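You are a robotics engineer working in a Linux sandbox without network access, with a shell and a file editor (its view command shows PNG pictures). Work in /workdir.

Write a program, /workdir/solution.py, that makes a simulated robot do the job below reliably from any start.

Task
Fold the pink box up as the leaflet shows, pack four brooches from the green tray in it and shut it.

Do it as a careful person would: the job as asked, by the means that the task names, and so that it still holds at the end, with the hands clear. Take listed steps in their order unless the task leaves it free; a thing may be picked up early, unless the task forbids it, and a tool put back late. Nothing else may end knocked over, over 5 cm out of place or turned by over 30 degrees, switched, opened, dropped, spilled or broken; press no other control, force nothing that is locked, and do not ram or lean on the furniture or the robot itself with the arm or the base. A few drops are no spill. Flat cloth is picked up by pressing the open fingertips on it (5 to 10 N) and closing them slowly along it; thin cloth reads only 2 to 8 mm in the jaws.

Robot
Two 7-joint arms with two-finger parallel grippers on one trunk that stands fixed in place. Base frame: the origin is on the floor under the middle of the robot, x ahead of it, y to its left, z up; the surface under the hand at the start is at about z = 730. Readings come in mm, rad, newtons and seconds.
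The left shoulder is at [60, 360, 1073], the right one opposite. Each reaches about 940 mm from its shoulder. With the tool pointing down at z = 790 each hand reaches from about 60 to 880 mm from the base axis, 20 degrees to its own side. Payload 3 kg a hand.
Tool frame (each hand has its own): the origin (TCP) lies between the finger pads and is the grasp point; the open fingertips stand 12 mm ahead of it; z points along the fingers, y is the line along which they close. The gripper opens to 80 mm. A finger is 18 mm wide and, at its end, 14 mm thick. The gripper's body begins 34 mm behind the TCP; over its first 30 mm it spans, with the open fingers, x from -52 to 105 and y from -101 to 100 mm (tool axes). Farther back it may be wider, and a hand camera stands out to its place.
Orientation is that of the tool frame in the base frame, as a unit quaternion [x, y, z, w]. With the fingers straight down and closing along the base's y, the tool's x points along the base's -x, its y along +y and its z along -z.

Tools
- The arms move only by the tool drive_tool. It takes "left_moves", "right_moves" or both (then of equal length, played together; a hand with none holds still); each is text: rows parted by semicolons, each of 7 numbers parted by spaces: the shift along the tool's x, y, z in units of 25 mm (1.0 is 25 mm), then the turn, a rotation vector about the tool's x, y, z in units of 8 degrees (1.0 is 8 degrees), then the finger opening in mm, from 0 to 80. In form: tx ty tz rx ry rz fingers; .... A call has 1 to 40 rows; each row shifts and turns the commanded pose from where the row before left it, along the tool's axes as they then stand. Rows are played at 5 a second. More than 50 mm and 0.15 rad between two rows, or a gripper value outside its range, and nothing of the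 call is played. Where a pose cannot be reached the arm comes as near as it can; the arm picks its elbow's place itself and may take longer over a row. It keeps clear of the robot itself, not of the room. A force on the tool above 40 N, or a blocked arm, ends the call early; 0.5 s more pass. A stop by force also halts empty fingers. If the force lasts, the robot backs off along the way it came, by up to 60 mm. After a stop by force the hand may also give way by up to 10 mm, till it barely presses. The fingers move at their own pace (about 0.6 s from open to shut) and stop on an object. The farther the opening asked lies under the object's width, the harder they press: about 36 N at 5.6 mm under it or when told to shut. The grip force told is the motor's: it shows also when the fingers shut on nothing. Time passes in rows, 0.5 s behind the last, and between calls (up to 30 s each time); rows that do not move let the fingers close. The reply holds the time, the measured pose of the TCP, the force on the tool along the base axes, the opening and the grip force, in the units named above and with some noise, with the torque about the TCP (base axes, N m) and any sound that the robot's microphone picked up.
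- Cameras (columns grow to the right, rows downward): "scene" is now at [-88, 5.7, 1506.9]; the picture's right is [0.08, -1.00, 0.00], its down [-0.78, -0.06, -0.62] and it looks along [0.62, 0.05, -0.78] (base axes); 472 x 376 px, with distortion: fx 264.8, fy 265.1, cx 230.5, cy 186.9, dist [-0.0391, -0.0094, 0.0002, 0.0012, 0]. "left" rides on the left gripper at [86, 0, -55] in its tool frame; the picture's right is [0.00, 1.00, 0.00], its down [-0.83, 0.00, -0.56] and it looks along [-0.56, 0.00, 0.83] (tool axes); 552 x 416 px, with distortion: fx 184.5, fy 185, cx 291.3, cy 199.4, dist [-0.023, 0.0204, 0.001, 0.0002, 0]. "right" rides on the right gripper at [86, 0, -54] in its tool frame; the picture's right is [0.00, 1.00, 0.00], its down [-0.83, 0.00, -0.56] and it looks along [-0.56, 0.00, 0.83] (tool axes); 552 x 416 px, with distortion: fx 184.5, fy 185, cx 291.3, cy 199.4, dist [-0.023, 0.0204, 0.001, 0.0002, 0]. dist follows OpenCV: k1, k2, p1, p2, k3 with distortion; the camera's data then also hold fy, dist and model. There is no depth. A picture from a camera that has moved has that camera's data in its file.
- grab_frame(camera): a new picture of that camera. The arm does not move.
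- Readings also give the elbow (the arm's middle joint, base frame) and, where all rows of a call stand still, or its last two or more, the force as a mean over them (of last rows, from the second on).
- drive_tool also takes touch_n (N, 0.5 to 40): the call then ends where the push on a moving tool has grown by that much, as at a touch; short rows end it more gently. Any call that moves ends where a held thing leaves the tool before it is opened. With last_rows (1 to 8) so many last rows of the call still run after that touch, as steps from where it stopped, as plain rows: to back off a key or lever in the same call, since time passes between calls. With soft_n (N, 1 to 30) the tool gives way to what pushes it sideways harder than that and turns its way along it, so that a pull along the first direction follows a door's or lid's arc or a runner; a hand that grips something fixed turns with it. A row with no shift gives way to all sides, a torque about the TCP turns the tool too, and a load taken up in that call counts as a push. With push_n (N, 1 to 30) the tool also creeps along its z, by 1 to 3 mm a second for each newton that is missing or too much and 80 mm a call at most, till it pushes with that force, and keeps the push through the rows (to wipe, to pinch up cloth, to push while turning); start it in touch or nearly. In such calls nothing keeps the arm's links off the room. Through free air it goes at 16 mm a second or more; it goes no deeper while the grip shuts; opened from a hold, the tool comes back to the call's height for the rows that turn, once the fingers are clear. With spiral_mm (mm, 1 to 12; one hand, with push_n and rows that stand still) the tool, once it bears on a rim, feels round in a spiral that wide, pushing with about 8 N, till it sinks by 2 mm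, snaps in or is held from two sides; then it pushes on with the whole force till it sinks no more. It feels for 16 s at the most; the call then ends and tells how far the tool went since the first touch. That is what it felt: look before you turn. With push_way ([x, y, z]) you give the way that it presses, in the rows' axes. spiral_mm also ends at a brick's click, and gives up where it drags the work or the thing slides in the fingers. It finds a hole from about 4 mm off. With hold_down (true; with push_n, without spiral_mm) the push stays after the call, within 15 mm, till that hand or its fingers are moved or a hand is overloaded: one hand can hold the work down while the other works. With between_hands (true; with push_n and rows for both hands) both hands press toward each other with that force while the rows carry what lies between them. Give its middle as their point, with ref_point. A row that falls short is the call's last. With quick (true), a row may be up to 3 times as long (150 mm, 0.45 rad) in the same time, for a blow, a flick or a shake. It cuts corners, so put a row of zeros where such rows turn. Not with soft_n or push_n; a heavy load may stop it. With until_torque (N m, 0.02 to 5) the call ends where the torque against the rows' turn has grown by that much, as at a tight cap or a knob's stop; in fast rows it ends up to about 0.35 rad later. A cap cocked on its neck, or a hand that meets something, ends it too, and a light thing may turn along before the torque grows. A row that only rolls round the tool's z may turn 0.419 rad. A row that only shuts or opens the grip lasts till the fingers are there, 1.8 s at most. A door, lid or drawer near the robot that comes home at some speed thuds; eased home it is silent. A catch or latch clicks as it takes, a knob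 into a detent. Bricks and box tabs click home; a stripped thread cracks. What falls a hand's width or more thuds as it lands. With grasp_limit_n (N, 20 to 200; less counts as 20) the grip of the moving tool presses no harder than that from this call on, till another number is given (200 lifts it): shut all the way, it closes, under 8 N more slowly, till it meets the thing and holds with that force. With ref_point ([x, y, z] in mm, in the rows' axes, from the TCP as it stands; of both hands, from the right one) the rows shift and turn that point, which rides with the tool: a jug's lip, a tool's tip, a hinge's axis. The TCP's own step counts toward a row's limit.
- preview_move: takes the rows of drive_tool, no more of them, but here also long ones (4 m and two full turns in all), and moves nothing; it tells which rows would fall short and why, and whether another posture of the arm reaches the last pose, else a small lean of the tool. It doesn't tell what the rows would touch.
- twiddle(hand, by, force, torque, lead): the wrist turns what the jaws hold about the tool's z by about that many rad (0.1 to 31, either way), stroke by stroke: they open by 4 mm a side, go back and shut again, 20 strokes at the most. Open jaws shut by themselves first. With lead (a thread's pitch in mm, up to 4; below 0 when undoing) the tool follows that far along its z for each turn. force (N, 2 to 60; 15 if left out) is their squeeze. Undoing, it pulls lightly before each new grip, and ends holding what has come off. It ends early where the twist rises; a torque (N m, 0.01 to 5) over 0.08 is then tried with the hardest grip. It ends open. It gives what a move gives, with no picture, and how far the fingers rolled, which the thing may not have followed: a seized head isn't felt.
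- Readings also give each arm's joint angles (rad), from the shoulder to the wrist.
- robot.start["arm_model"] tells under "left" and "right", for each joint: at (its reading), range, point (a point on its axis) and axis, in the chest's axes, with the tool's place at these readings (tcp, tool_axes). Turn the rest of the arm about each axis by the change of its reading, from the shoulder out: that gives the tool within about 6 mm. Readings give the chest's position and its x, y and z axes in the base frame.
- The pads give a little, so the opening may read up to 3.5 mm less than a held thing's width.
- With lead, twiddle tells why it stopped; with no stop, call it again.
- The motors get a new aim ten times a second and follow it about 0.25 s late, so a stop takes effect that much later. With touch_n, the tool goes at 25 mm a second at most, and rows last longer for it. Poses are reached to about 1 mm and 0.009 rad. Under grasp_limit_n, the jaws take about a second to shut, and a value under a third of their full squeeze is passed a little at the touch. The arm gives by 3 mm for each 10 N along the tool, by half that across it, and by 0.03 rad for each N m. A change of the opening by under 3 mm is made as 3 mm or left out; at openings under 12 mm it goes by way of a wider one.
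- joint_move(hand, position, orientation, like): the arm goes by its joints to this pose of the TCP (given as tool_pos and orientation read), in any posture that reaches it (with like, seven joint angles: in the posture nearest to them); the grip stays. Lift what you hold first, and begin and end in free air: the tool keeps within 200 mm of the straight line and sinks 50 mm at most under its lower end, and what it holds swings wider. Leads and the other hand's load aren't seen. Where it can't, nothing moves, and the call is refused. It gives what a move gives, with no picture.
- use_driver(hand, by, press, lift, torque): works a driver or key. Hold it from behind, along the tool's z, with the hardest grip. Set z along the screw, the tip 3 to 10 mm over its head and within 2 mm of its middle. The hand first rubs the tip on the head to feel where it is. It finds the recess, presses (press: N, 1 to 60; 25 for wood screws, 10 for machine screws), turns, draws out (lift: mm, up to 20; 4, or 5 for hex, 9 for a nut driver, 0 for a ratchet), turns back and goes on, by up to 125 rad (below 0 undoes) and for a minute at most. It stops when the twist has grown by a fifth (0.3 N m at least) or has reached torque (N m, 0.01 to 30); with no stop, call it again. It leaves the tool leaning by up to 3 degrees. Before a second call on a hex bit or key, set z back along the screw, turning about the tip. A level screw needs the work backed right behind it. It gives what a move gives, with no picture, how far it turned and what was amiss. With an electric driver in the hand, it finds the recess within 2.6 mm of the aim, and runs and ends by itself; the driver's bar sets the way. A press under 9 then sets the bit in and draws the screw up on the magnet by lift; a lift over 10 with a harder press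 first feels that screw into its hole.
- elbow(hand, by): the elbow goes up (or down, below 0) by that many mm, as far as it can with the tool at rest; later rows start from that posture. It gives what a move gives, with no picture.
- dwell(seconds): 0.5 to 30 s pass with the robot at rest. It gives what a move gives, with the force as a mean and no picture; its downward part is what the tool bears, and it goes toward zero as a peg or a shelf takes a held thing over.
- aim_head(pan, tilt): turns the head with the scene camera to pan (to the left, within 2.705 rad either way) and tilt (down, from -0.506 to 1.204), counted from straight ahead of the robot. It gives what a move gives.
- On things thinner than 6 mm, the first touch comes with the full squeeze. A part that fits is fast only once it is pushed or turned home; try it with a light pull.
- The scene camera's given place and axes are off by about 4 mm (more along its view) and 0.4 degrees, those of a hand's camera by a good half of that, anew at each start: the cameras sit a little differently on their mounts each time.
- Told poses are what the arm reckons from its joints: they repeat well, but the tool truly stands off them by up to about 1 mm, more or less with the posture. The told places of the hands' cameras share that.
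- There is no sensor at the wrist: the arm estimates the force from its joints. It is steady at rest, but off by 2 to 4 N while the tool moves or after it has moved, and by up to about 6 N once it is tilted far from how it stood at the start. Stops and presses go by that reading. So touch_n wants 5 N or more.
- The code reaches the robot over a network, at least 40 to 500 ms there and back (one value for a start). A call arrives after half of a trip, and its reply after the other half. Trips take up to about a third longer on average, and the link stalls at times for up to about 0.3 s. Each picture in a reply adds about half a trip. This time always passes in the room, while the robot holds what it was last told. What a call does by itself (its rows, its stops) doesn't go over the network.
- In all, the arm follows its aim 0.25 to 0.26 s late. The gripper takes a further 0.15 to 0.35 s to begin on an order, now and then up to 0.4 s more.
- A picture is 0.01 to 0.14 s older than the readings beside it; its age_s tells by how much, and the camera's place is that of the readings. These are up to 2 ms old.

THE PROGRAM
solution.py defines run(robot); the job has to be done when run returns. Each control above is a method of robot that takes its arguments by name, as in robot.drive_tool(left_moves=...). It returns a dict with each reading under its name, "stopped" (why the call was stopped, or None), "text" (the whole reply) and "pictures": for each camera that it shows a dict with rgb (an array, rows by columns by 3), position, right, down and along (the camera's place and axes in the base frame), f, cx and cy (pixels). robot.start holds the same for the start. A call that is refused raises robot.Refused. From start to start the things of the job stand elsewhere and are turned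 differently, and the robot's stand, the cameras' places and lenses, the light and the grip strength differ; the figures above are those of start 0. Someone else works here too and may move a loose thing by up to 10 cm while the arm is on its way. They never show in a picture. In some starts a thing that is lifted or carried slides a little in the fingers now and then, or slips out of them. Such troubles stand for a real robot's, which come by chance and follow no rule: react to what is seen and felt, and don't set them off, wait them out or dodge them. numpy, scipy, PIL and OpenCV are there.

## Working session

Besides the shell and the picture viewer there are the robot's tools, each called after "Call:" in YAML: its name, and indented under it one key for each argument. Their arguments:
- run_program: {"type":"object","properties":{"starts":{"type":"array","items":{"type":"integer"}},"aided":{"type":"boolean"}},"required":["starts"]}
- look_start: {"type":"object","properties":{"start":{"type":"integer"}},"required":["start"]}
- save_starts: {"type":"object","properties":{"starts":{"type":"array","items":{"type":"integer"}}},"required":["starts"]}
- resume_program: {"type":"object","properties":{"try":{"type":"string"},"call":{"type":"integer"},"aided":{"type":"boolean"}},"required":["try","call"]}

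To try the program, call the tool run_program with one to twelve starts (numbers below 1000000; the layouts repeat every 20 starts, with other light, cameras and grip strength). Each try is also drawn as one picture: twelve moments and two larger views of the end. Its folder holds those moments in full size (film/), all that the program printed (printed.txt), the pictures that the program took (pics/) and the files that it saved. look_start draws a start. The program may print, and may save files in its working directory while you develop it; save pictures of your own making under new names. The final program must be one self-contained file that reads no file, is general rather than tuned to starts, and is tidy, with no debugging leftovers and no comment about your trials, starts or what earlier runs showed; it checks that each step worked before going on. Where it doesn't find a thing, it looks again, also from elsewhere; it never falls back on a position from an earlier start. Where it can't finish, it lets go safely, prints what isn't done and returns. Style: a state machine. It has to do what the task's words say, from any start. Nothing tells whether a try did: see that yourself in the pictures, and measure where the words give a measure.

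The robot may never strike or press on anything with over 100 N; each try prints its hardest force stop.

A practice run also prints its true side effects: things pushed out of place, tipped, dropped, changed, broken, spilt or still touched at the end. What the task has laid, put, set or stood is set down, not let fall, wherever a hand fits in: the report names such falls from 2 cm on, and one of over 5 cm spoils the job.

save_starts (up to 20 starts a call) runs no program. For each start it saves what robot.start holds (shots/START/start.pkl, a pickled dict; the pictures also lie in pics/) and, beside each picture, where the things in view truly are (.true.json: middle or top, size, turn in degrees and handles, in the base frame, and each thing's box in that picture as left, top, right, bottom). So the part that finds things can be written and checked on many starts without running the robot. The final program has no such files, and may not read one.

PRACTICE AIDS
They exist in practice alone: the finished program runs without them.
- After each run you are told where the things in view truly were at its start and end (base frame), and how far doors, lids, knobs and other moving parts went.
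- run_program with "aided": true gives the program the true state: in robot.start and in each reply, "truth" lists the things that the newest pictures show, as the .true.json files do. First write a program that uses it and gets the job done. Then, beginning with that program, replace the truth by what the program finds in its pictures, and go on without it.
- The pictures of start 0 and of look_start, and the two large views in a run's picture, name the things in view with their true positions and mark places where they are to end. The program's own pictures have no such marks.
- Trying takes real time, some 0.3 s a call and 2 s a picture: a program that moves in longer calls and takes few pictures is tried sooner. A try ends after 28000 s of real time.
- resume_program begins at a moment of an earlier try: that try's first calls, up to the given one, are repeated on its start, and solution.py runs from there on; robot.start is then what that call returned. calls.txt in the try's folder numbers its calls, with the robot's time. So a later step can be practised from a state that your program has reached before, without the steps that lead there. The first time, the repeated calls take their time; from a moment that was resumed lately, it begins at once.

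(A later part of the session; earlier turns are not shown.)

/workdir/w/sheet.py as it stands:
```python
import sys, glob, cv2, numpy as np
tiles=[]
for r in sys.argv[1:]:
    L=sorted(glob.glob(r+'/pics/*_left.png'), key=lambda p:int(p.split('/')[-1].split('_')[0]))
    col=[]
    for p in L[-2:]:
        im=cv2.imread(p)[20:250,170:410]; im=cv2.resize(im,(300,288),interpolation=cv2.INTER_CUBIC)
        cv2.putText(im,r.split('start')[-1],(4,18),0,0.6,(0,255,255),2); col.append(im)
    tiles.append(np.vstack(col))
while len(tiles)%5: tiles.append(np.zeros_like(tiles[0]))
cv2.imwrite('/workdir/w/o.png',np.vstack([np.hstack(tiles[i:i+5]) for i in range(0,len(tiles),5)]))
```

Call:
run_program:
  starts: [120,121,122,123,124,125,126,127,128,129]

```text
start 120: the program ran to its end; ended at 698 s after 359 calls; force stops 0; side effects: none; picture: runs/081_start120/film.png
truly, at the start (base frame, mm): pink box middle [476.0, 255.0, 731.0], turned 5.0 degrees; brooch middle [493.0, -148.0, 746.0], turned 128.0 degrees; pink box inside top [476.0, 257.0, 733.0], turned 5.0 degrees; brooch middle [552.0, -102.0, 746.0], turned -152.0 degrees; brooch middle [539.0, -207.0, 746.0], turned 168.0 degrees; brooch middle [599.0, -162.0, 746.0], turned -112.0 degrees; pink box right side middle [582.0, 265.0, 731.0], turned to -0.0 degrees (shut 90.0, open 0.0); pink box right back ear middle [573.0, 360.0, 731.0], turned to 0.0 degrees (shut 90.0, open 0.0); box leaflet middle [824.0, 328.0, 863.0], turned -75.0 degrees; pink box back wall middle [467.0, 351.0, 731.0], turned to -0.0 degrees (shut 90.0, open 0.0); pink box right lid wing middle [554.0, 454.0, 731.0], turned to 0.0 degrees (shut 90.0, open 0.0); pink box right front ear middle [591.0,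 168.0, 731.0], turned to -0.0 degrees (shut 90.0, open 0.0); green tray middle [546.0, -155.0, 735.0], turned -52.0 degrees; pink box lid middle [459.0, 442.0, 731.0], turned to 0.0 degrees (shut 90.0, open 0.0); pink box front wall middle [485.0, 160.0, 731.0], turned to -0.0 degrees (shut 90.0, open 0.0); pink box wall top middle [487.0, 132.0, 731.0], turned to -0.0 degrees (shut 90.0, open 0.0)
truly, at the end (base frame, mm): pink box lid middle [437.0, 98.0, 778.0], turned to 94.2 degrees (shut 90.0, open 0.0); pink box wall top middle [435.0, 22.0, 781.0], turned to 86.7 degrees (shut 90.0, open 0.0); pink box front wall middle [435.0, 19.0, 756.0], turned to 89.4 degrees (shut 90.0, open 0.0); pink box back wall middle [439.0, 163.0, 756.0], turned to 87.5 degrees (shut 90.0, open 0.0); pink box inner wall middle [435.0, 26.0, 757.0], turned to 92.4 degrees (shut 90.0, open 0.0); pink box lid flap middle [435.0, 30.0, 756.0], turned to 85.5 degrees (shut 90.0, open 0.0); green tray middle [546.0, -155.0, 735.0], turned -52.0 degrees; pink box left side middle [355.0, 93.0, 756.0], turned to 89.7 degrees (shut 90.0, open 0.0); pink box right side middle [519.0, 88.0, 756.0], turned to 89.7 degrees (shut 90.0, open 0.0); box leaflet middle [824.0, 328.0, 863.0], turned -75.0 degrees
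truly, parts that move: pink box right side turns from 90 (shut) to 0 (open) degrees: -0 at the start, -0 to 150.7 on the way, 89.7 at the end; pink box right back ear turns from 90 (shut) to 0 (open) degrees: 0 at the start, -41 to 172 on the way, 89.6 at the end; pink box back wall turns from 90 (shut) to 0 (open) degrees: -0 at the start, -0.2 to 90.5 on the way, 87.5 at the end; pink box right lid wing turns from 90 (shut) to 0 (open) degrees: 0 at the start, 0 to 172 on the way, 89 at the end; pink box right front ear turns from 90 (shut) to 0 (open) degrees: -0 at the start, -41.1 to 160.1 on the way, 89.6 at the end; pink box lid turns from 90 (shut) to 0 (open) degrees: 0 at the start, -0.3 to 94.2 on the way, 94.2 at the end; pink box front wall turns from 90 (shut) to 0 (open) degrees: -0 at the start, -0 to 91.9 on the way, 89.4 at the end; pink box wall top turns from 90 (shut) to 0 (open) degrees: -0 at the start, -0.1 to 91.3 on the way, 86.7 at the end
The box is folded, packed and shut.

start 121: the program ran to its end; ended at 665 s after 361 calls; force stops 0; side effects: none; picture: runs/081_start121/film.png
truly, at the start (base frame, mm): pink box middle [528.0, 311.0, 731.0], turned -12.0 degrees; brooch middle [597.0, -114.0, 746.0], turned -174.0 degrees; pink box inside top [529.0, 313.0, 733.0], turned -12.0 degrees; brooch middle [664.0, -32.0, 746.0], turned -54.0 degrees; brooch middle [589.0, -40.0, 746.0], turned -94.0 degrees; brooch middle [672.0, -106.0, 746.0], turned -134.0 degrees; green tray middle [631.0, -73.0, 735.0], turned 6.0 degrees; pink box left side middle [424.0, 333.0, 731.0], turned to -0.0 degrees (shut 90.0, open 0.0); pink box left back ear middle [444.0, 426.0, 731.0], turned to 0.0 degrees (shut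 90.0, open 0.0); pink box back wall middle [548.0, 406.0, 731.0], turned to -0.0 degrees (shut 90.0, open 0.0); pink box left front ear middle [405.0, 237.0, 731.0], turned to -0.0 degrees (shut 90.0, open 0.0); pink box front wall middle [509.0, 217.0, 731.0], turned to -0.0 degrees (shut 90.0, open 0.0); pink box left lid wing middle [473.0, 517.0, 731.0], turned to 0.0 degrees (shut 90.0, open 0.0); pink box lid middle [566.0, 495.0, 731.0], turned to 0.0 degrees (shut 90.0, open 0.0); pink t-shirt middle [876.0, -109.0, 762.0], its own corners (two of the hem, then the upper outer ends) [[955.0, -105.0, 731.0], [883.0, -113.0, 731.0], [827.0, -11.0, 731.0], [931.0, -186.0, 731.0]], the middle of its top edge [792.0, -87.0, 735.0], 21% lying open; pink box right side middle [632.0, 290.0, 731.0], turned to -0.0 degrees (shut 90.0, open 0.0)
truly, at the end (base frame, mm): pink box lid middle [430.0, 119.0, 780.0], turned to 92.9 degrees (shut 90.0, open 0.0); pink box wall top middle [428.0, 43.0, 781.0], turned to 85.6 degrees (shut 90.0, open 0.0); pink box front wall middle [428.0, 40.0, 756.0], turned to 89.4 degrees (shut 90.0, open 0.0); pink box back wall middle [432.0, 184.0, 756.0], turned to 87.4 degrees (shut 90.0, open 0.0); pink box inner wall middle [428.0, 47.0, 757.0], turned to 93.5 degrees (shut 90.0, open 0.0); pink box lid flap middle [428.0, 51.0, 760.0], turned to 86.7 degrees (shut 90.0, open 0.0); pink box left lid wing middle [353.0, 118.0, 762.0], turned to 88.3 degrees (shut 90.0, open 0.0); pink box left side middle [348.0, 114.0, 756.0], turned to 89.5 degrees (shut 90.0, open 0.0); pink box right side middle [512.0, 109.0, 756.0], turned to 89.5 degrees (shut 90.0, open 0.0); green tray middle [631.0, -73.0, 735.0], turned 6.0 degrees
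truly, parts that move: pink box left side turns from 90 (shut) to 0 (open) degrees: -0 at the start, -0 to 151 on the way, 89.5 at the end; pink box left back ear turns from 90 (shut) to 0 (open) degrees: 0 at the start, -42.5 to 172 on the way, 89.4 at the end; pink box back wall turns from 90 (shut) to 0 (open) degrees: -0 at the start, -0.1 to 90.5 on the way, 87.4 at the end; pink box left front ear turns from 90 (shut) to 0 (open) degrees: -0 at the start, -42.5 to 159.8 on the way, 89.6 at the end; pink box front wall turns from 90 (shut) to 0 (open) degrees: -0 at the start, -0 to 91.9 on the way, 89.4 at the end; pink box left lid wing turns from 90 (shut) to 0 (open) degrees: 0 at the start, 0 to 172 on the way, 88.3 at the end; pink box lid turns from 90 (shut) to 0 (open) degrees: 0 at the start, -0.2 to 92.9 on the way, 92.9 at the end; pink box right side turns from 90 (shut) to 0 (open) degrees: -0 at the start, -0 to 150 on the way, 89.5 at the end
The box is folded, packed and shut.

start 122: the program ran to its end; ended at 701 s after 360 calls; force stops 0; side effects: none; picture: runs/081_start122/film.png
truly, at the start (base frame, mm): pink box middle [592.0, 222.0, 731.0], turned -2.0 degrees; brooch middle [579.0, -208.0, 746.0], turned 131.0 degrees; pink box inside top [592.0, 224.0, 733.0], turned -2.0 degrees; brooch middle [654.0, -207.0, 746.0], turned -149.0 degrees; brooch middle [653.0, -132.0, 746.0], turned 171.0 degrees; brooch middle [578.0, -133.0, 746.0], turned 91.0 degrees; green tray middle [617.0, -170.0, 735.0], turned -89.0 degrees; pink box right side middle [698.0, 218.0, 731.0], turned to -0.0 degrees (shut 90.0, open 0.0); pink box right front ear middle [694.0, 121.0, 731.0], turned to -0.0 degrees (shut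 90.0, open 0.0); box leaflet middle [890.0, 254.0, 863.0], turned -95.0 degrees; pink box front wall middle [588.0, 126.0, 731.0], turned to -0.0 degrees (shut 90.0, open 0.0); pink box wall top middle [587.0, 98.0, 731.0], turned to -0.0 degrees (shut 90.0, open 0.0); pink box inner wall middle [586.0, 70.0, 731.0], turned to 0.0 degrees (shut 90.0, open 0.0); pink box right back ear middle [701.0, 314.0, 731.0], turned to 0.0 degrees (shut 90.0, open 0.0); pink box back wall middle [595.0, 318.0, 731.0], turned to -0.0 degrees (shut 90.0, open 0.0); pink box left side middle [485.0, 225.0, 731.0], turned to -0.0 degrees (shut 90.0, open 0.0)
truly, at the end (base frame, mm): pink box lid middle [495.0, 97.0, 779.0], turned to 93.4 degrees (shut 90.0, open 0.0); pink box wall top middle [495.0, 22.0, 781.0], turned to 86.4 degrees (shut 90.0, open 0.0); pink box front wall middle [495.0, 19.0, 756.0], turned to 89.4 degrees (shut 90.0, open 0.0); pink box back wall middle [496.0, 163.0, 756.0], turned to 87.5 degrees (shut 90.0, open 0.0); pink box inner wall middle [495.0, 26.0, 757.0], turned to 92.8 degrees (shut 90.0, open 0.0); pink box lid flap middle [495.0, 30.0, 758.0], turned to 86.3 degrees (shut 90.0, open 0.0); pink box left side middle [414.0, 91.0, 756.0], turned to 89.5 degrees (shut 90.0, open 0.0); pink box right side middle [577.0, 90.0, 756.0], turned to 89.5 degrees (shut 90.0, open 0.0); green tray middle [617.0, -170.0, 735.0], turned -89.0 degrees; box leaflet middle [890.0, 254.0, 863.0], turned -95.0 degrees
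truly, parts that move: pink box right side turns from 90 (shut) to 0 (open) degrees: -0 at the start, -0 to 150 on the way, 89.5 at the end; pink box right front ear turns from 90 (shut) to 0 (open) degrees: -0 at the start, -38.8 to 163 on the way, 89.6 at the end; pink box front wall turns from 90 (shut) to 0 (open) degrees: -0 at the start, -0 to 91.2 on the way, 89.4 at the end; pink box wall top turns from 90 (shut) to 0 (open) degrees: -0 at the start, -0.1 to 88.9 on the way, 86.4 at the end; pink box inner wall turns from 90 (shut) to 0 (open) degrees: 0 at the start, 0 to 108 on the way, 92.8 at the end; pink box right back ear turns from 90 (shut) to 0 (open) degrees: 0 at the start, -38.7 to 172 on the way, 89.4 at the end; pink box back wall turns from 90 (shut) to 0 (open) degrees: -0 at the start, -0.1 to 90.5 on the way, 87.5 at the end; pink box left side turns from 90 (shut) to 0 (open) degrees: -0 at the start, -0 to 152.1 on the way, 89.5 at the end
The box is folded, packed and shut.

start 123: the program ran to its end; ended at 764 s after 388 calls; force stops 0; side effects: none; picture: runs/081_start123/film.png
truly, at the start (base frame, mm): pink box middle [651.0, 265.0, 731.0], turned -7.0 degrees; brooch middle [599.0, -172.0, 746.0], turned 101.0 degrees; pink box inside top [652.0, 267.0, 733.0], turned -7.0 degrees; brooch middle [695.0, -126.0, 746.0], turned -19.0 degrees; brooch middle [624.0, -101.0, 746.0], turned 21.0 degrees; brooch middle [670.0, -196.0, 746.0], turned 61.0 degrees; green tray middle [646.0, -149.0, 735.0], turned 161.0 degrees; pink box left front ear middle [534.0, 182.0, 731.0], turned to -0.0 degrees (shut 90.0, open 0.0); pink box left side middle [546.0, 278.0, 731.0], turned to -0.0 degrees (shut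 90.0, open 0.0); pink box front wall middle [639.0, 170.0, 731.0], turned to -0.0 degrees (shut 90.0, open 0.0); pink box wall top middle [636.0, 142.0, 731.0], turned to -0.0 degrees (shut 90.0, open 0.0); pink box inner wall middle [632.0, 115.0, 731.0], turned to 0.0 degrees (shut 90.0, open 0.0); pink box left back ear middle [558.0, 373.0, 731.0], turned to 0.0 degrees (shut 90.0, open 0.0); pink box back wall middle [663.0, 361.0, 731.0], turned to -0.0 degrees (shut 90.0, open 0.0); pink box right front ear middle [744.0, 155.0, 731.0], turned to -0.0 degrees (shut 90.0, open 0.0); pink box right side middle [757.0, 252.0, 731.0], turned to -0.0 degrees (shut 90.0, open 0.0)
truly, at the end (base frame, mm): pink box lid middle [540.0, 96.0, 778.0], turned to 94.4 degrees (shut 90.0, open 0.0); pink box wall top middle [537.0, 21.0, 781.0], turned to 84.8 degrees (shut 90.0, open 0.0); pink box front wall middle [537.0, 17.0, 756.0], turned to 89.4 degrees (shut 90.0, open 0.0); pink box back wall middle [543.0, 162.0, 756.0], turned to 87.6 degrees (shut 90.0, open 0.0); pink box inner wall middle [537.0, 25.0, 757.0], turned to 94.3 degrees (shut 90.0, open 0.0); pink box lid flap middle [537.0, 29.0, 756.0], turned to 85.4 degrees (shut 90.0, open 0.0); green tray middle [647.0, -149.0, 735.0], turned 161.0 degrees; pink box right side middle [621.0, 86.0, 756.0], turned to 89.7 degrees (shut 90.0, open 0.0); pink box left side middle [458.0, 93.0, 756.0], turned to 89.7 degrees (shut 90.0, open 0.0); box leaflet middle [902.0, 237.0, 863.0], turned -95.0 degrees
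truly, parts that move: pink box left front ear turns from 90 (shut) to 0 (open) degrees: -0 at the start, -48.3 to 160.4 on the way, 89.6 at the end; pink box left side turns from 90 (shut) to 0 (open) degrees: -0 at the start, -0 to 152.6 on the way, 89.7 at the end; pink box front wall turns from 90 (shut) to 0 (open) degrees: -0 at the start, -0 to 91.6 on the way, 89.4 at the end; pink box wall top turns from 90 (shut) to 0 (open) degrees: -0 at the start, -0.1 to 87.8 on the way, 84.8 at the end; pink box inner wall turns from 90 (shut) to 0 (open) degrees: 0 at the start, 0 to 107.9 on the way, 94.3 at the end; pink box left back ear turns from 90 (shut) to 0 (open) degrees: 0 at the start, -48.3 to 172 on the way, 89.7 at the end; pink box back wall turns from 90 (shut) to 0 (open) degrees: -0 at the start, -0.2 to 90.5 on the way, 87.6 at the end; pink box right front ear turns from 90 (shut) to 0 (open) degrees: -0 at the start, -36.4 to 160 on the way, 89.6 at the end
fold_side: the edge of the far side has slipped off the finger
fold_wing: the edge of the near wing has slipped off the finger
The box is folded, packed and shut.

start 124: the program ran to its end; ended at 712 s after 360 calls; force stops 0; side effects: none; picture: runs/081_start124/film.png
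truly, at the start (base frame, mm): pink box middle [501.0, 179.0, 731.0], turned -13.0 degrees; brooch middle [467.0, -130.0, 746.0], turned 55.0 degrees; pink box inside top [501.0, 180.0, 733.0], turned -13.0 degrees; brooch middle [528.0, -174.0, 746.0], turned 135.0 degrees; brooch middle [484.0, -235.0, 746.0], turned 175.0 degrees; brooch middle [424.0, -191.0, 746.0], turned 95.0 degrees; pink box right side middle [605.0, 155.0, 731.0], turned to -0.0 degrees (shut 90.0, open 0.0); pink box back wall middle [522.0, 272.0, 731.0], turned to -0.0 degrees (shut 90.0, open 0.0); pink box front wall middle [480.0, 85.0, 731.0], turned to -0.0 degrees (shut 90.0, open 0.0); green tray middle [476.0, -183.0, 735.0], turned -125.0 degrees; pink box right back ear middle [625.0, 249.0, 731.0], turned to 0.0 degrees (shut 90.0, open 0.0); pink box right front ear middle [583.0, 60.0, 731.0], turned to -0.0 degrees (shut 90.0, open 0.0); pink box wall top middle [474.0, 57.0, 731.0], turned to -0.0 degrees (shut 90.0, open 0.0); pink box left side middle [397.0, 202.0, 731.0], turned to -0.0 degrees (shut 90.0, open 0.0); pink box inner wall middle [468.0, 31.0, 731.0], turned to 0.0 degrees (shut 90.0, open 0.0); pink box left back ear middle [419.0, 295.0, 731.0], turned to 0.0 degrees (shut 90.0, open 0.0)
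truly, at the end (base frame, mm): pink box lid middle [433.0, 98.0, 778.0], turned to 94.5 degrees (shut 90.0, open 0.0); pink box wall top middle [431.0, 22.0, 781.0], turned to 85.1 degrees (shut 90.0, open 0.0); green tray middle [476.0, -183.0, 735.0], turned -125.0 degrees; pink box front wall middle [430.0, 19.0, 756.0], turned to 89.4 degrees (shut 90.0, open 0.0); pink box back wall middle [436.0, 163.0, 756.0], turned to 87.6 degrees (shut 90.0, open 0.0); pink box inner wall middle [431.0, 26.0, 757.0], turned to 94.0 degrees (shut 90.0, open 0.0); pink box left side middle [352.0, 94.0, 756.0], turned to 89.7 degrees (shut 90.0, open 0.0); pink box right side middle [515.0, 88.0, 756.0], turned to 89.7 degrees (shut 90.0, open 0.0); box leaflet middle [799.0, 162.0, 863.0], turned -95.0 degrees
truly, parts that move: pink box right side turns from 90 (shut) to 0 (open) degrees: -0 at the start, -0 to 150.1 on the way, 89.7 at the end; pink box back wall turns from 90 (shut) to 0 (open) degrees: -0 at the start, -0.1 to 90.5 on the way, 87.6 at the end; pink box front wall turns from 90 (shut) to 0 (open) degrees: -0 at the start, -0 to 91.7 on the way, 89.4 at the end; pink box right back ear turns from 90 (shut) to 0 (open) degrees: 0 at the start, -39 to 172 on the way, 89.6 at the end; pink box right front ear turns from 90 (shut) to 0 (open) degrees: -0 at the start, -39 to 159.6 on the way, 90.2 at the end; pink box wall top turns from 90 (shut) to 0 (open) degrees: -0 at the start, -0.1 to 87.9 on the way, 85.1 at the end; pink box left side turns from 90 (shut) to 0 (open) degrees: -0 at the start, -0 to 151.4 on the way, 89.7 at the end; pink box inner wall turns from 90 (shut) to 0 (open) degrees: 0 at the start, 0 to 108.7 on the way, 94 at the end
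The box is folded, packed and shut.

start 125: the program ran to its end; ended at 721 s after 397 calls; force stops 0; side effects: none; picture: runs/081_start125/film.png
truly, at the start (base frame, mm): pink box middle [504.0, 180.0, 731.0], turned 26.0 degrees; brooch middle [675.0, -160.0, 746.0], turned -29.0 degrees; pink box inside top [503.0, 181.0, 733.0], turned 26.0 degrees; brooch middle [639.0, -225.0, 746.0], turned 51.0 degrees; brooch middle [573.0, -189.0, 746.0], turned 91.0 degrees; brooch middle [609.0, -123.0, 746.0], turned 11.0 degrees; pink box right side middle [599.0, 227.0, 731.0], turned to -0.0 degrees (shut 90.0, open 0.0); pink box right front ear middle [642.0, 139.0, 731.0], turned to -0.0 degrees (shut 90.0, open 0.0); pink box front wall middle [546.0, 94.0, 731.0], turned to -0.0 degrees (shut 90.0, open 0.0); box leaflet middle [789.0, 286.0, 863.0], turned -81.0 degrees; pink box right back ear middle [556.0, 313.0, 731.0], turned to 0.0 degrees (shut 90.0, open 0.0); pink box wall top middle [559.0, 69.0, 731.0], turned to -0.0 degrees (shut 90.0, open 0.0); pink box back wall middle [461.0, 266.0, 731.0], turned to -0.0 degrees (shut 90.0, open 0.0); pink box inner wall middle [571.0, 44.0, 731.0], turned to -0.0 degrees (shut 90.0, open 0.0); pink box left side middle [408.0, 133.0, 731.0], turned to -0.0 degrees (shut 90.0, open 0.0); pink box left front ear middle [452.0, 46.0, 731.0], turned to -0.0 degrees (shut 90.0, open 0.0)
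truly, at the end (base frame, mm): pink box lid middle [440.0, 99.0, 780.0], turned to 93.1 degrees (shut 90.0, open 0.0); pink box wall top middle [439.0, 23.0, 781.0], turned to 86.3 degrees (shut 90.0, open 0.0); pink box front wall middle [438.0, 20.0, 756.0], turned to 89.4 degrees (shut 90.0, open 0.0); pink box back wall middle [441.0, 165.0, 756.0], turned to 87.5 degrees (shut 90.0, open 0.0); pink box inner wall middle [439.0, 27.0, 757.0], turned to 92.9 degrees (shut 90.0, open 0.0); pink box lid flap middle [439.0, 32.0, 759.0], turned to 86.6 degrees (shut 90.0, open 0.0); pink box left side middle [358.0, 93.0, 756.0], turned to 89.6 degrees (shut 90.0, open 0.0); pink box right side middle [521.0, 91.0, 756.0], turned to 89.6 degrees (shut 90.0, open 0.0); green tray middle [624.0, -174.0, 735.0], turned 151.0 degrees; box leaflet middle [789.0, 286.0, 863.0], turned -81.0 degrees
truly, parts that move: pink box right side turns from 90 (shut) to 0 (open) degrees: -0 at the start, -0 to 149.9 on the way, 89.6 at the end; pink box right front ear turns from 90 (shut) to 0 (open) degrees: -0 at the start, -38.2 to 160.4 on the way, 89.6 at the end; pink box front wall turns from 90 (shut) to 0 (open) degrees: -0 at the start, -0 to 91.9 on the way, 89.4 at the end; pink box right back ear turns from 90 (shut) to 0 (open) degrees: 0 at the start, -38.1 to 172 on the way, 89.6 at the end; pink box wall top turns from 90 (shut) to 0 (open) degrees: -0 at the start, -0.1 to 89 on the way, 86.3 at the end; pink box back wall turns from 90 (shut) to 0 (open) degrees: -0 at the start, -0.4 to 90.5 on the way, 87.5 at the end; pink box inner wall turns from 90 (shut) to 0 (open) degrees: -0 at the start, -0 to 106.5 on the way, 92.9 at the end; pink box left side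 turns from 90 (shut) to 0 (open) degrees: -0 at the start, -0 to 151.7 on the way, 89.6 at the end
stow_brooch: stopped in row 11 (right hand): the held thing left the tool; the commanded pose is now the measured one
The box is folded, packed and shut.

start 126: the program ran to its end; ended at 741 s after 361 calls; force stops 0; side effects: none; picture: runs/081_start126/film.png
truly, at the start (base frame, mm): pink box middle [551.0, 182.0, 731.0], turned 5.0 degrees; brooch middle [537.0, -165.0, 746.0], turned 59.0 degrees; pink box inside top [551.0, 184.0, 733.0], turned 5.0 degrees; brooch middle [608.0, -141.0, 746.0], turned 19.0 degrees; brooch middle [561.0, -236.0, 746.0], turned 139.0 degrees; brooch middle [632.0, -211.0, 746.0], turned 99.0 degrees; box leaflet middle [833.0, 266.0, 863.0], turned -101.0 degrees; pink box right side middle [657.0, 191.0, 731.0], turned to -0.0 degrees (shut 90.0, open 0.0); pink box right front ear middle [664.0, 94.0, 731.0], turned to -0.0 degrees (shut 90.0, open 0.0); green tray middle [585.0, -189.0, 735.0], turned -161.0 degrees; pink box right back ear middle [649.0, 286.0, 731.0], turned to 0.0 degrees (shut 90.0, open 0.0); pink box front wall middle [559.0, 86.0, 731.0], turned to -0.0 degrees (shut 90.0, open 0.0); pink box back wall middle [543.0, 278.0, 731.0], turned to -0.0 degrees (shut 90.0, open 0.0); pink box wall top middle [561.0, 59.0, 731.0], turned to -0.0 degrees (shut 90.0, open 0.0); pink box inner wall middle [563.0, 31.0, 731.0], turned to 0.0 degrees (shut 90.0, open 0.0); pink box right lid wing middle [631.0, 380.0, 731.0], turned to 0.0 degrees (shut 90.0, open 0.0)
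truly, at the end (base frame, mm): pink box lid middle [432.0, 98.0, 779.0], turned to 93.4 degrees (shut 90.0, open 0.0); pink box wall top middle [431.0, 22.0, 781.0], turned to 86.7 degrees (shut 90.0, open 0.0); pink box front wall middle [431.0, 19.0, 756.0], turned to 89.4 degrees (shut 90.0, open 0.0); pink box back wall middle [433.0, 163.0, 756.0], turned to 87.6 degrees (shut 90.0, open 0.0); pink box inner wall middle [431.0, 26.0, 757.0], turned to 92.5 degrees (shut 90.0, open 0.0); pink box lid flap middle [431.0, 30.0, 758.0], turned to 86.3 degrees (shut 90.0, open 0.0); pink box left lid wing middle [355.0, 97.0, 761.0], turned to 89.6 degrees (shut 90.0, open 0.0); pink box left side middle [350.0, 92.0, 756.0], turned to 89.6 degrees (shut 90.0, open 0.0); pink box right side middle [514.0, 89.0, 756.0], turned to 89.6 degrees (shut 90.0, open 0.0); green tray middle [585.0, -189.0, 735.0], turned -161.0 degrees; box leaflet middle [833.0, 266.0, 863.0], turned -101.0 degrees
truly, parts that move: pink box right side turns from 90 (shut) to 0 (open) degrees: -0 at the start, -0 to 150.7 on the way, 89.6 at the end; pink box right front ear turns from 90 (shut) to 0 (open) degrees: -0 at the start, -41.3 to 162.2 on the way, 89.6 at the end; pink box right back ear turns from 90 (shut) to 0 (open) degrees: 0 at the start, -41.2 to 172 on the way, 90.5 at the end; pink box front wall turns from 90 (shut) to 0 (open) degrees: -0 at the start, -0 to 91.7 on the way, 89.4 at the end; pink box back wall turns from 90 (shut) to 0 (open) degrees: -0 at the start, -0.2 to 90.6 on the way, 87.6 at the end; pink box wall top turns from 90 (shut) to 0 (open) degrees: -0 at the start, -0.1 to 89 on the way, 86.7 at the end; pink box inner wall turns from 90 (shut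) to 0 (open) degrees: 0 at the start, 0 to 107.5 on the way, 92.5 at the end; pink box right lid wing turns from 90 (shut) to 0 (open) degrees: 0 at the start, 0 to 172 on the way, 90 at the end
The box is folded, packed and shut.

start 127: the program ran to its end; ended at 657 s after 372 calls; force stops 1, the hardest at 47 N; side effects: none; picture: runs/081_start127/film.png
truly, at the start (base frame, mm): pink box middle [579.0, 69.0, 731.0], turned -2.0 degrees; brooch middle [489.0, -272.0, 746.0], turned 60.0 degrees; pink box inside top [579.0, 71.0, 733.0], turned -2.0 degrees; brooch middle [514.0, -343.0, 746.0], turned 140.0 degrees; brooch middle [585.0, -317.0, 746.0], turned 100.0 degrees; brooch middle [560.0, -247.0, 746.0], turned 20.0 degrees; box leaflet middle [837.0, 99.0, 863.0], turned -95.0 degrees; pink box right side middle [685.0, 65.0, 731.0], turned to -0.0 degrees (shut 90.0, open 0.0); pink box right front ear middle [681.0, -32.0, 731.0], turned to -0.0 degrees (shut 90.0, open 0.0); pink box right back ear middle [688.0, 161.0, 731.0], turned to 0.0 degrees (shut 90.0, open 0.0); pink box front wall middle [575.0, -27.0, 731.0], turned to -0.0 degrees (shut 90.0, open 0.0); pink box wall top middle [574.0, -55.0, 731.0], turned to -0.0 degrees (shut 90.0, open 0.0); pink box back wall middle [583.0, 165.0, 731.0], turned to -0.0 degrees (shut 90.0, open 0.0); green tray middle [537.0, -295.0, 735.0], turned -160.0 degrees; pink box inner wall middle [573.0, -82.0, 731.0], turned to 0.0 degrees (shut 90.0, open 0.0); pink box left side middle [473.0, 73.0, 731.0], turned to -0.0 degrees (shut 90.0, open 0.0)
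truly, at the end (base frame, mm): pink box lid middle [433.0, 97.0, 779.0], turned to 93.8 degrees (shut 90.0, open 0.0); pink box wall top middle [432.0, 22.0, 781.0], turned to 87.7 degrees (shut 90.0, open 0.0); pink box front wall middle [432.0, 18.0, 756.0], turned to 89.4 degrees (shut 90.0, open 0.0); pink box back wall middle [435.0, 163.0, 756.0], turned to 87.5 degrees (shut 90.0, open 0.0); pink box inner wall middle [432.0, 26.0, 757.0], turned to 91.4 degrees (shut 90.0, open 0.0); pink box lid flap middle [432.0, 30.0, 757.0], turned to 85.9 degrees (shut 90.0, open 0.0); pink box left side middle [352.0, 92.0, 756.0], turned to 89.6 degrees (shut 90.0, open 0.0); pink box right side middle [515.0, 88.0, 756.0], turned to 89.6 degrees (shut 90.0, open 0.0); green tray middle [537.0, -295.0, 735.0], turned -160.0 degrees; box leaflet middle [837.0, 99.0, 863.0], turned -95.0 degrees
truly, parts that move: pink box right side turns from 90 (shut) to 0 (open) degrees: -0 at the start, -0 to 150 on the way, 89.6 at the end; pink box right front ear turns from 90 (shut) to 0 (open) degrees: -0 at the start, -38.9 to 159.2 on the way, 89.6 at the end; pink box right back ear turns from 90 (shut) to 0 (open) degrees: 0 at the start, -38.8 to 172 on the way, 89.4 at the end; pink box front wall turns from 90 (shut) to 0 (open) degrees: -0 at the start, -0 to 92.2 on the way, 89.4 at the end; pink box wall top turns from 90 (shut) to 0 (open) degrees: -0 at the start, -0.1 to 96.9 on the way, 87.7 at the end; pink box back wall turns from 90 (shut) to 0 (open) degrees: -0 at the start, -0.2 to 90.5 on the way, 87.5 at the end; pink box inner wall turns from 90 (shut) to 0 (open) degrees: 0 at the start, 0 to 108.5 on the way, 91.4 at the end; pink box left side turns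 from 90 (shut) to 0 (open) degrees: -0 at the start, -0 to 151.3 on the way, 89.6 at the end
The box is folded, packed and shut.

start 128: the program ran to its end; ended at 733 s after 364 calls; force stops 0; side effects: none; picture: runs/081_start128/film.png
truly, at the start (base frame, mm): pink box middle [632.0, 150.0, 731.0], turned 29.0 degrees; brooch middle [588.0, -134.0, 746.0], turned -94.0 degrees; pink box inside top [631.0, 152.0, 733.0], turned 29.0 degrees; brooch middle [546.0, -196.0, 746.0], turned -174.0 degrees; brooch middle [526.0, -92.0, 746.0], turned -134.0 degrees; brooch middle [484.0, -154.0, 746.0], turned 146.0 degrees; box leaflet middle [890.0, 150.0, 863.0], turned -80.0 degrees; pink box right side middle [725.0, 201.0, 731.0], turned to -0.0 degrees (shut 90.0, open 0.0); pink box back wall middle [586.0, 235.0, 731.0], turned to -0.0 degrees (shut 90.0, open 0.0); pink box front wall middle [678.0, 66.0, 731.0], turned to -0.0 degrees (shut 90.0, open 0.0); pink box right back ear middle [679.0, 285.0, 731.0], turned to 0.0 degrees (shut 90.0, open 0.0); pink box right front ear middle [771.0, 115.0, 731.0], turned to -0.0 degrees (shut 90.0, open 0.0); pink box wall top middle [691.0, 41.0, 731.0], turned to -0.0 degrees (shut 90.0, open 0.0); pink box left side middle [538.0, 99.0, 731.0], turned to -0.0 degrees (shut 90.0, open 0.0); pink box inner wall middle [704.0, 17.0, 731.0], turned to 0.0 degrees (shut 90.0, open 0.0); pink box left back ear middle [493.0, 184.0, 731.0], turned to 0.0 degrees (shut 90.0, open 0.0)
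truly, at the end (base frame, mm): pink box lid middle [491.0, 98.0, 780.0], turned to 92.9 degrees (shut 90.0, open 0.0); pink box wall top middle [489.0, 22.0, 781.0], turned to 85.6 degrees (shut 90.0, open 0.0); green tray middle [536.0, -144.0, 735.0], turned -34.0 degrees; pink box front wall middle [489.0, 19.0, 756.0], turned to 89.4 degrees (shut 90.0, open 0.0); pink box back wall middle [492.0, 163.0, 756.0], turned to 87.5 degrees (shut 90.0, open 0.0); pink box inner wall middle [489.0, 26.0, 757.0], turned to 93.5 degrees (shut 90.0, open 0.0); pink box lid flap middle [489.0, 30.0, 760.0], turned to 86.8 degrees (shut 90.0, open 0.0); pink box left lid wing middle [413.0, 97.0, 762.0], turned to 89.5 degrees (shut 90.0, open 0.0); pink box right lid wing middle [568.0, 93.0, 762.0], turned to 89.5 degrees (shut 90.0, open 0.0); pink box left side middle [409.0, 92.0, 756.0], turned to 89.6 degrees (shut 90.0, open 0.0); pink box right side middle [572.0, 89.0, 756.0], turned to 89.5 degrees (shut 90.0, open 0.0); box leaflet middle [890.0, 150.0, 863.0], turned -80.0 degrees
truly, parts that move: pink box right side turns from 90 (shut) to 0 (open) degrees: -0 at the start, -0 to 148.7 on the way, 89.5 at the end; pink box back wall turns from 90 (shut) to 0 (open) degrees: -0 at the start, -0.2 to 90.5 on the way, 87.5 at the end; pink box front wall turns from 90 (shut) to 0 (open) degrees: -0 at the start, -0 to 91.8 on the way, 89.4 at the end; pink box right back ear turns from 90 (shut) to 0 (open) degrees: 0 at the start, -33.5 to 172 on the way, 89.8 at the end; pink box right front ear turns from 90 (shut) to 0 (open) degrees: -0 at the start, -33.5 to 161.1 on the way, 90 at the end; pink box wall top turns from 90 (shut) to 0 (open) degrees: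 -0 at the start, -0.1 to 88 on the way, 85.6 at the end; pink box left side turns from 90 (shut) to 0 (open) degrees: -0 at the start, -0.1 to 151.5 on the way, 89.6 at the end; pink box inner wall turns from 90 (shut) to 0 (open) degrees: 0 at the start, 0 to 107.5 on the way, 93.5 at the end
The box is folded, packed and shut.

start 129: the program ran to its end; ended at 683 s after 362 calls; force stops 0; side effects: none; picture: runs/081_start129/film.png
truly, at the start (base frame, mm): pink box middle [585.0, 206.0, 731.0], turned -2.0 degrees; brooch middle [542.0, -150.0, 746.0], turned 40.0 degrees; pink box inside top [585.0, 208.0, 733.0], turned -2.0 degrees; brooch middle [532.0, -256.0, 746.0], turned 160.0 degrees; brooch middle [484.0, -198.0, 746.0], turned 80.0 degrees; brooch middle [589.0, -208.0, 746.0], turned 120.0 degrees; green tray middle [537.0, -203.0, 735.0], turned -140.0 degrees; box leaflet middle [815.0, 190.0, 863.0], turned -89.0 degrees; pink box back wall middle [588.0, 302.0, 731.0], turned to -0.0 degrees (shut 90.0, open 0.0); pink box right back ear middle [694.0, 299.0, 731.0], turned to 0.0 degrees (shut 90.0, open 0.0); pink box right side middle [691.0, 203.0, 731.0], turned to -0.0 degrees (shut 90.0, open 0.0); pink box lid middle [590.0, 393.0, 731.0], turned to 0.0 degrees (shut 90.0, open 0.0); pink box right lid wing middle [686.0, 394.0, 731.0], turned to 0.0 degrees (shut 90.0, open 0.0); pink box left back ear middle [482.0, 304.0, 731.0], turned to 0.0 degrees (shut 90.0, open 0.0); pink box left side middle [479.0, 209.0, 731.0], turned to -0.0 degrees (shut 90.0, open 0.0); pink box left lid wing middle [495.0, 399.0, 731.0], turned to 0.0 degrees (shut 90.0, open 0.0)
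truly, at the end (base frame, mm): pink box lid middle [430.0, 97.0, 778.0], turned to 94.2 degrees (shut 90.0, open 0.0); pink box wall top middle [428.0, 21.0, 781.0], turned to 86.0 degrees (shut 90.0, open 0.0); pink box front wall middle [428.0, 18.0, 756.0], turned to 89.4 degrees (shut 90.0, open 0.0); pink box back wall middle [432.0, 162.0, 756.0], turned to 87.5 degrees (shut 90.0, open 0.0); pink box inner wall middle [428.0, 25.0, 757.0], turned to 93.1 degrees (shut 90.0, open 0.0); pink box lid flap middle [428.0, 30.0, 756.0], turned to 85.5 degrees (shut 90.0, open 0.0); pink box left side middle [348.0, 92.0, 756.0], turned to 89.7 degrees (shut 90.0, open 0.0); pink box right side middle [511.0, 88.0, 756.0], turned to 89.7 degrees (shut 90.0, open 0.0); green tray middle [537.0, -204.0, 735.0], turned -140.0 degrees; box leaflet middle [815.0, 190.0, 863.0], turned -89.0 degrees
truly, parts that move: pink box back wall turns from 90 (shut) to 0 (open) degrees: -0 at the start, -0.2 to 90.5 on the way, 87.5 at the end; pink box right back ear turns from 90 (shut) to 0 (open) degrees: 0 at the start, -41.1 to 172 on the way, 89.5 at the end; pink box right side turns from 90 (shut) to 0 (open) degrees: -0 at the start, -0 to 150.7 on the way, 89.7 at the end; pink box lid turns from 90 (shut) to 0 (open) degrees: 0 at the start, -0.2 to 94.2 on the way, 94.2 at the end; pink box right lid wing turns from 90 (shut) to 0 (open) degrees: 0 at the start, 0 to 172 on the way, 88.6 at the end; pink box left back ear turns from 90 (shut) to 0 (open) degrees: 0 at the start, -41.5 to 172 on the way, 89.5 at the end; pink box left side turns from 90 (shut) to 0 (open) degrees: -0 at the start, -0 to 150.7 on the way, 89.7 at the end; pink box left lid wing turns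 from 90 (shut) to 0 (open) degrees: 0 at the start, 0 to 171.6 on the way, 88.1 at the end
The box is folded, packed and shut.
```

```bash
cd /workdir; python3 w/sheet.py runs/081_start12?
```

```text
(no output)
```

View /workdir/w/o.png

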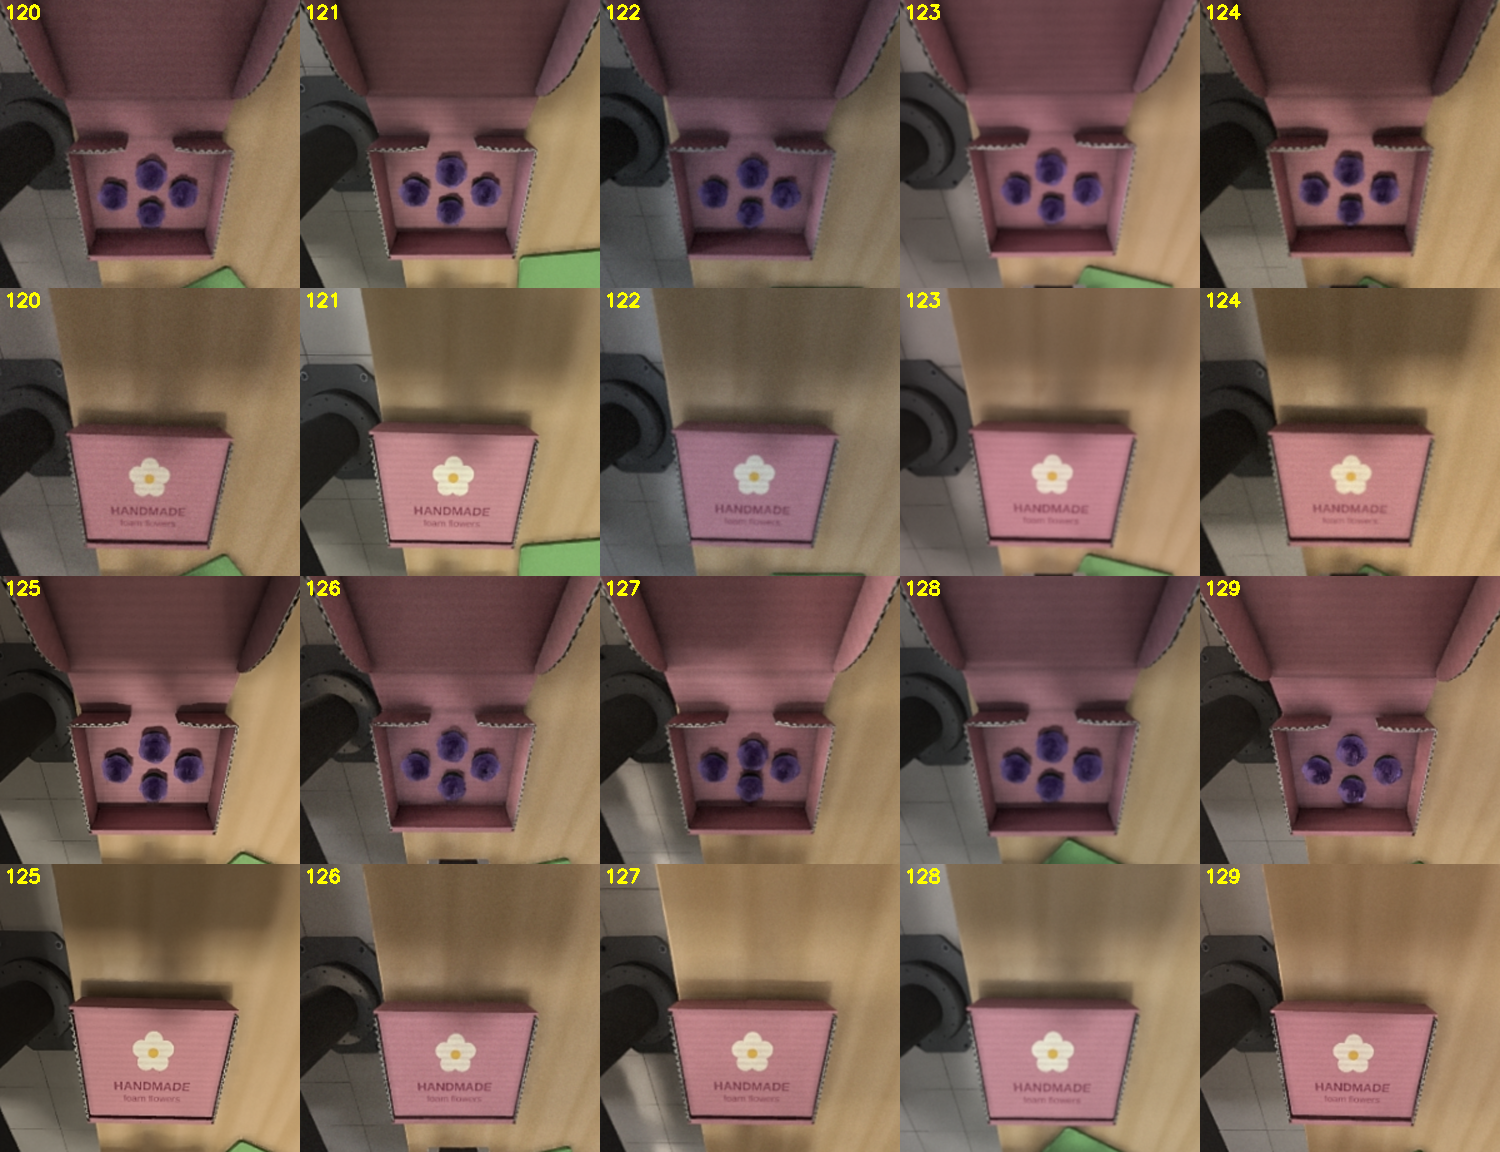

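```bash
cd /workdir; cat runs/081_start125/printed.txt; grep -n -i -B8 -A25 "left the tool" runs/081_start125/calls.txt | cut -c1-220 | head -70; ls runs/081_start125/pics/*.png | sed 's/.*\///' | tr '\n' ' '; echo; grep -n -i "force" runs/081_start127/calls.txt | cut -c1-250 | head; cat w/pics.py
```

```text
stow_brooch: stopped in row 11 (right hand): the held thing left the tool; the commanded pose is now the measured one
The box is folded, packed and shut.
000_left.png 000_right.png 000_scene.png 001_scene.png 005_right.png 007_right.png 010_left.png 012_left.png 015_left.png 017_left.png 026_left.png 027_right.png 030_left.png 038_left.png 039_right.png 042_left.png 050_left.png 051_right.png 054_left.png 081_left.png 082_right.png 085_left.png 113_left.png 114_right.png 117_left.png 129_left.png 130_right.png 134_left.png 146_left.png 147_right.png 150_left.png 161_left.png 162_right.png 166_left.png 177_left.png 178_right.png 181_left.png 204_left.png 205_right.png 209_right.png 218_left.png 219_right.png 221_left.png 244_left.png 245_right.png 247_left.png 272_left.png 273_right.png 275_left.png 299_left.png 300_right.png 302_left.png 315_left.png 316_right.png 320_right.png 322_right.png 329_right.png 332_left.png 333_right.png 343_left.png 344_right.png 347_right.png 349_right.png 357_right.png 364_left.png 365_right.png 368_right.png 370_right.png 378_right.png 385_left.png 386_right.png 389_right.png 391_right.png 403_left.png 404_right.png 407_right.png 408_scene.png 410_right.png 418_right.png 425_left.png 426_right.png 429_right.png 444_left.png 445_right.png 
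import sys, glob, cv2, numpy as np
r, a, b = sys.argv[1], int(sys.argv[2]), int(sys.argv[3]); cam = sys.argv[4] if len(sys.argv) > 4 else ''
W = int(sys.argv[5]) if len(sys.argv) > 5 else 5
num = lambda p: int(p.split('/')[-1].split('_')[0])
L = [p for p in sorted(glob.glob(f'/workdir/runs/{r}/pics/*{cam}.png'), key=num) if a <= num(p) <= b]
w = 1500 // W; h = w * 3 // 4
tiles = []
for p in L:
    im = cv2.resize(cv2.imread(p), (w, h), interpolation=cv2.INTER_AREA)
    cv2.putText(im, p.split('/')[-1][:-4], (4, 16), 0, 0.5, (0, 255, 255), 2); tiles.append(im)
while len(tiles) % W: tiles.append(np.zeros_like(tiles[0]))
cv2.imwrite('/workdir/w/o.png', np.vstack([np.hstack(tiles[i:i + W]) for i in range(0, len(tiles), W)])); print(len(L))
```

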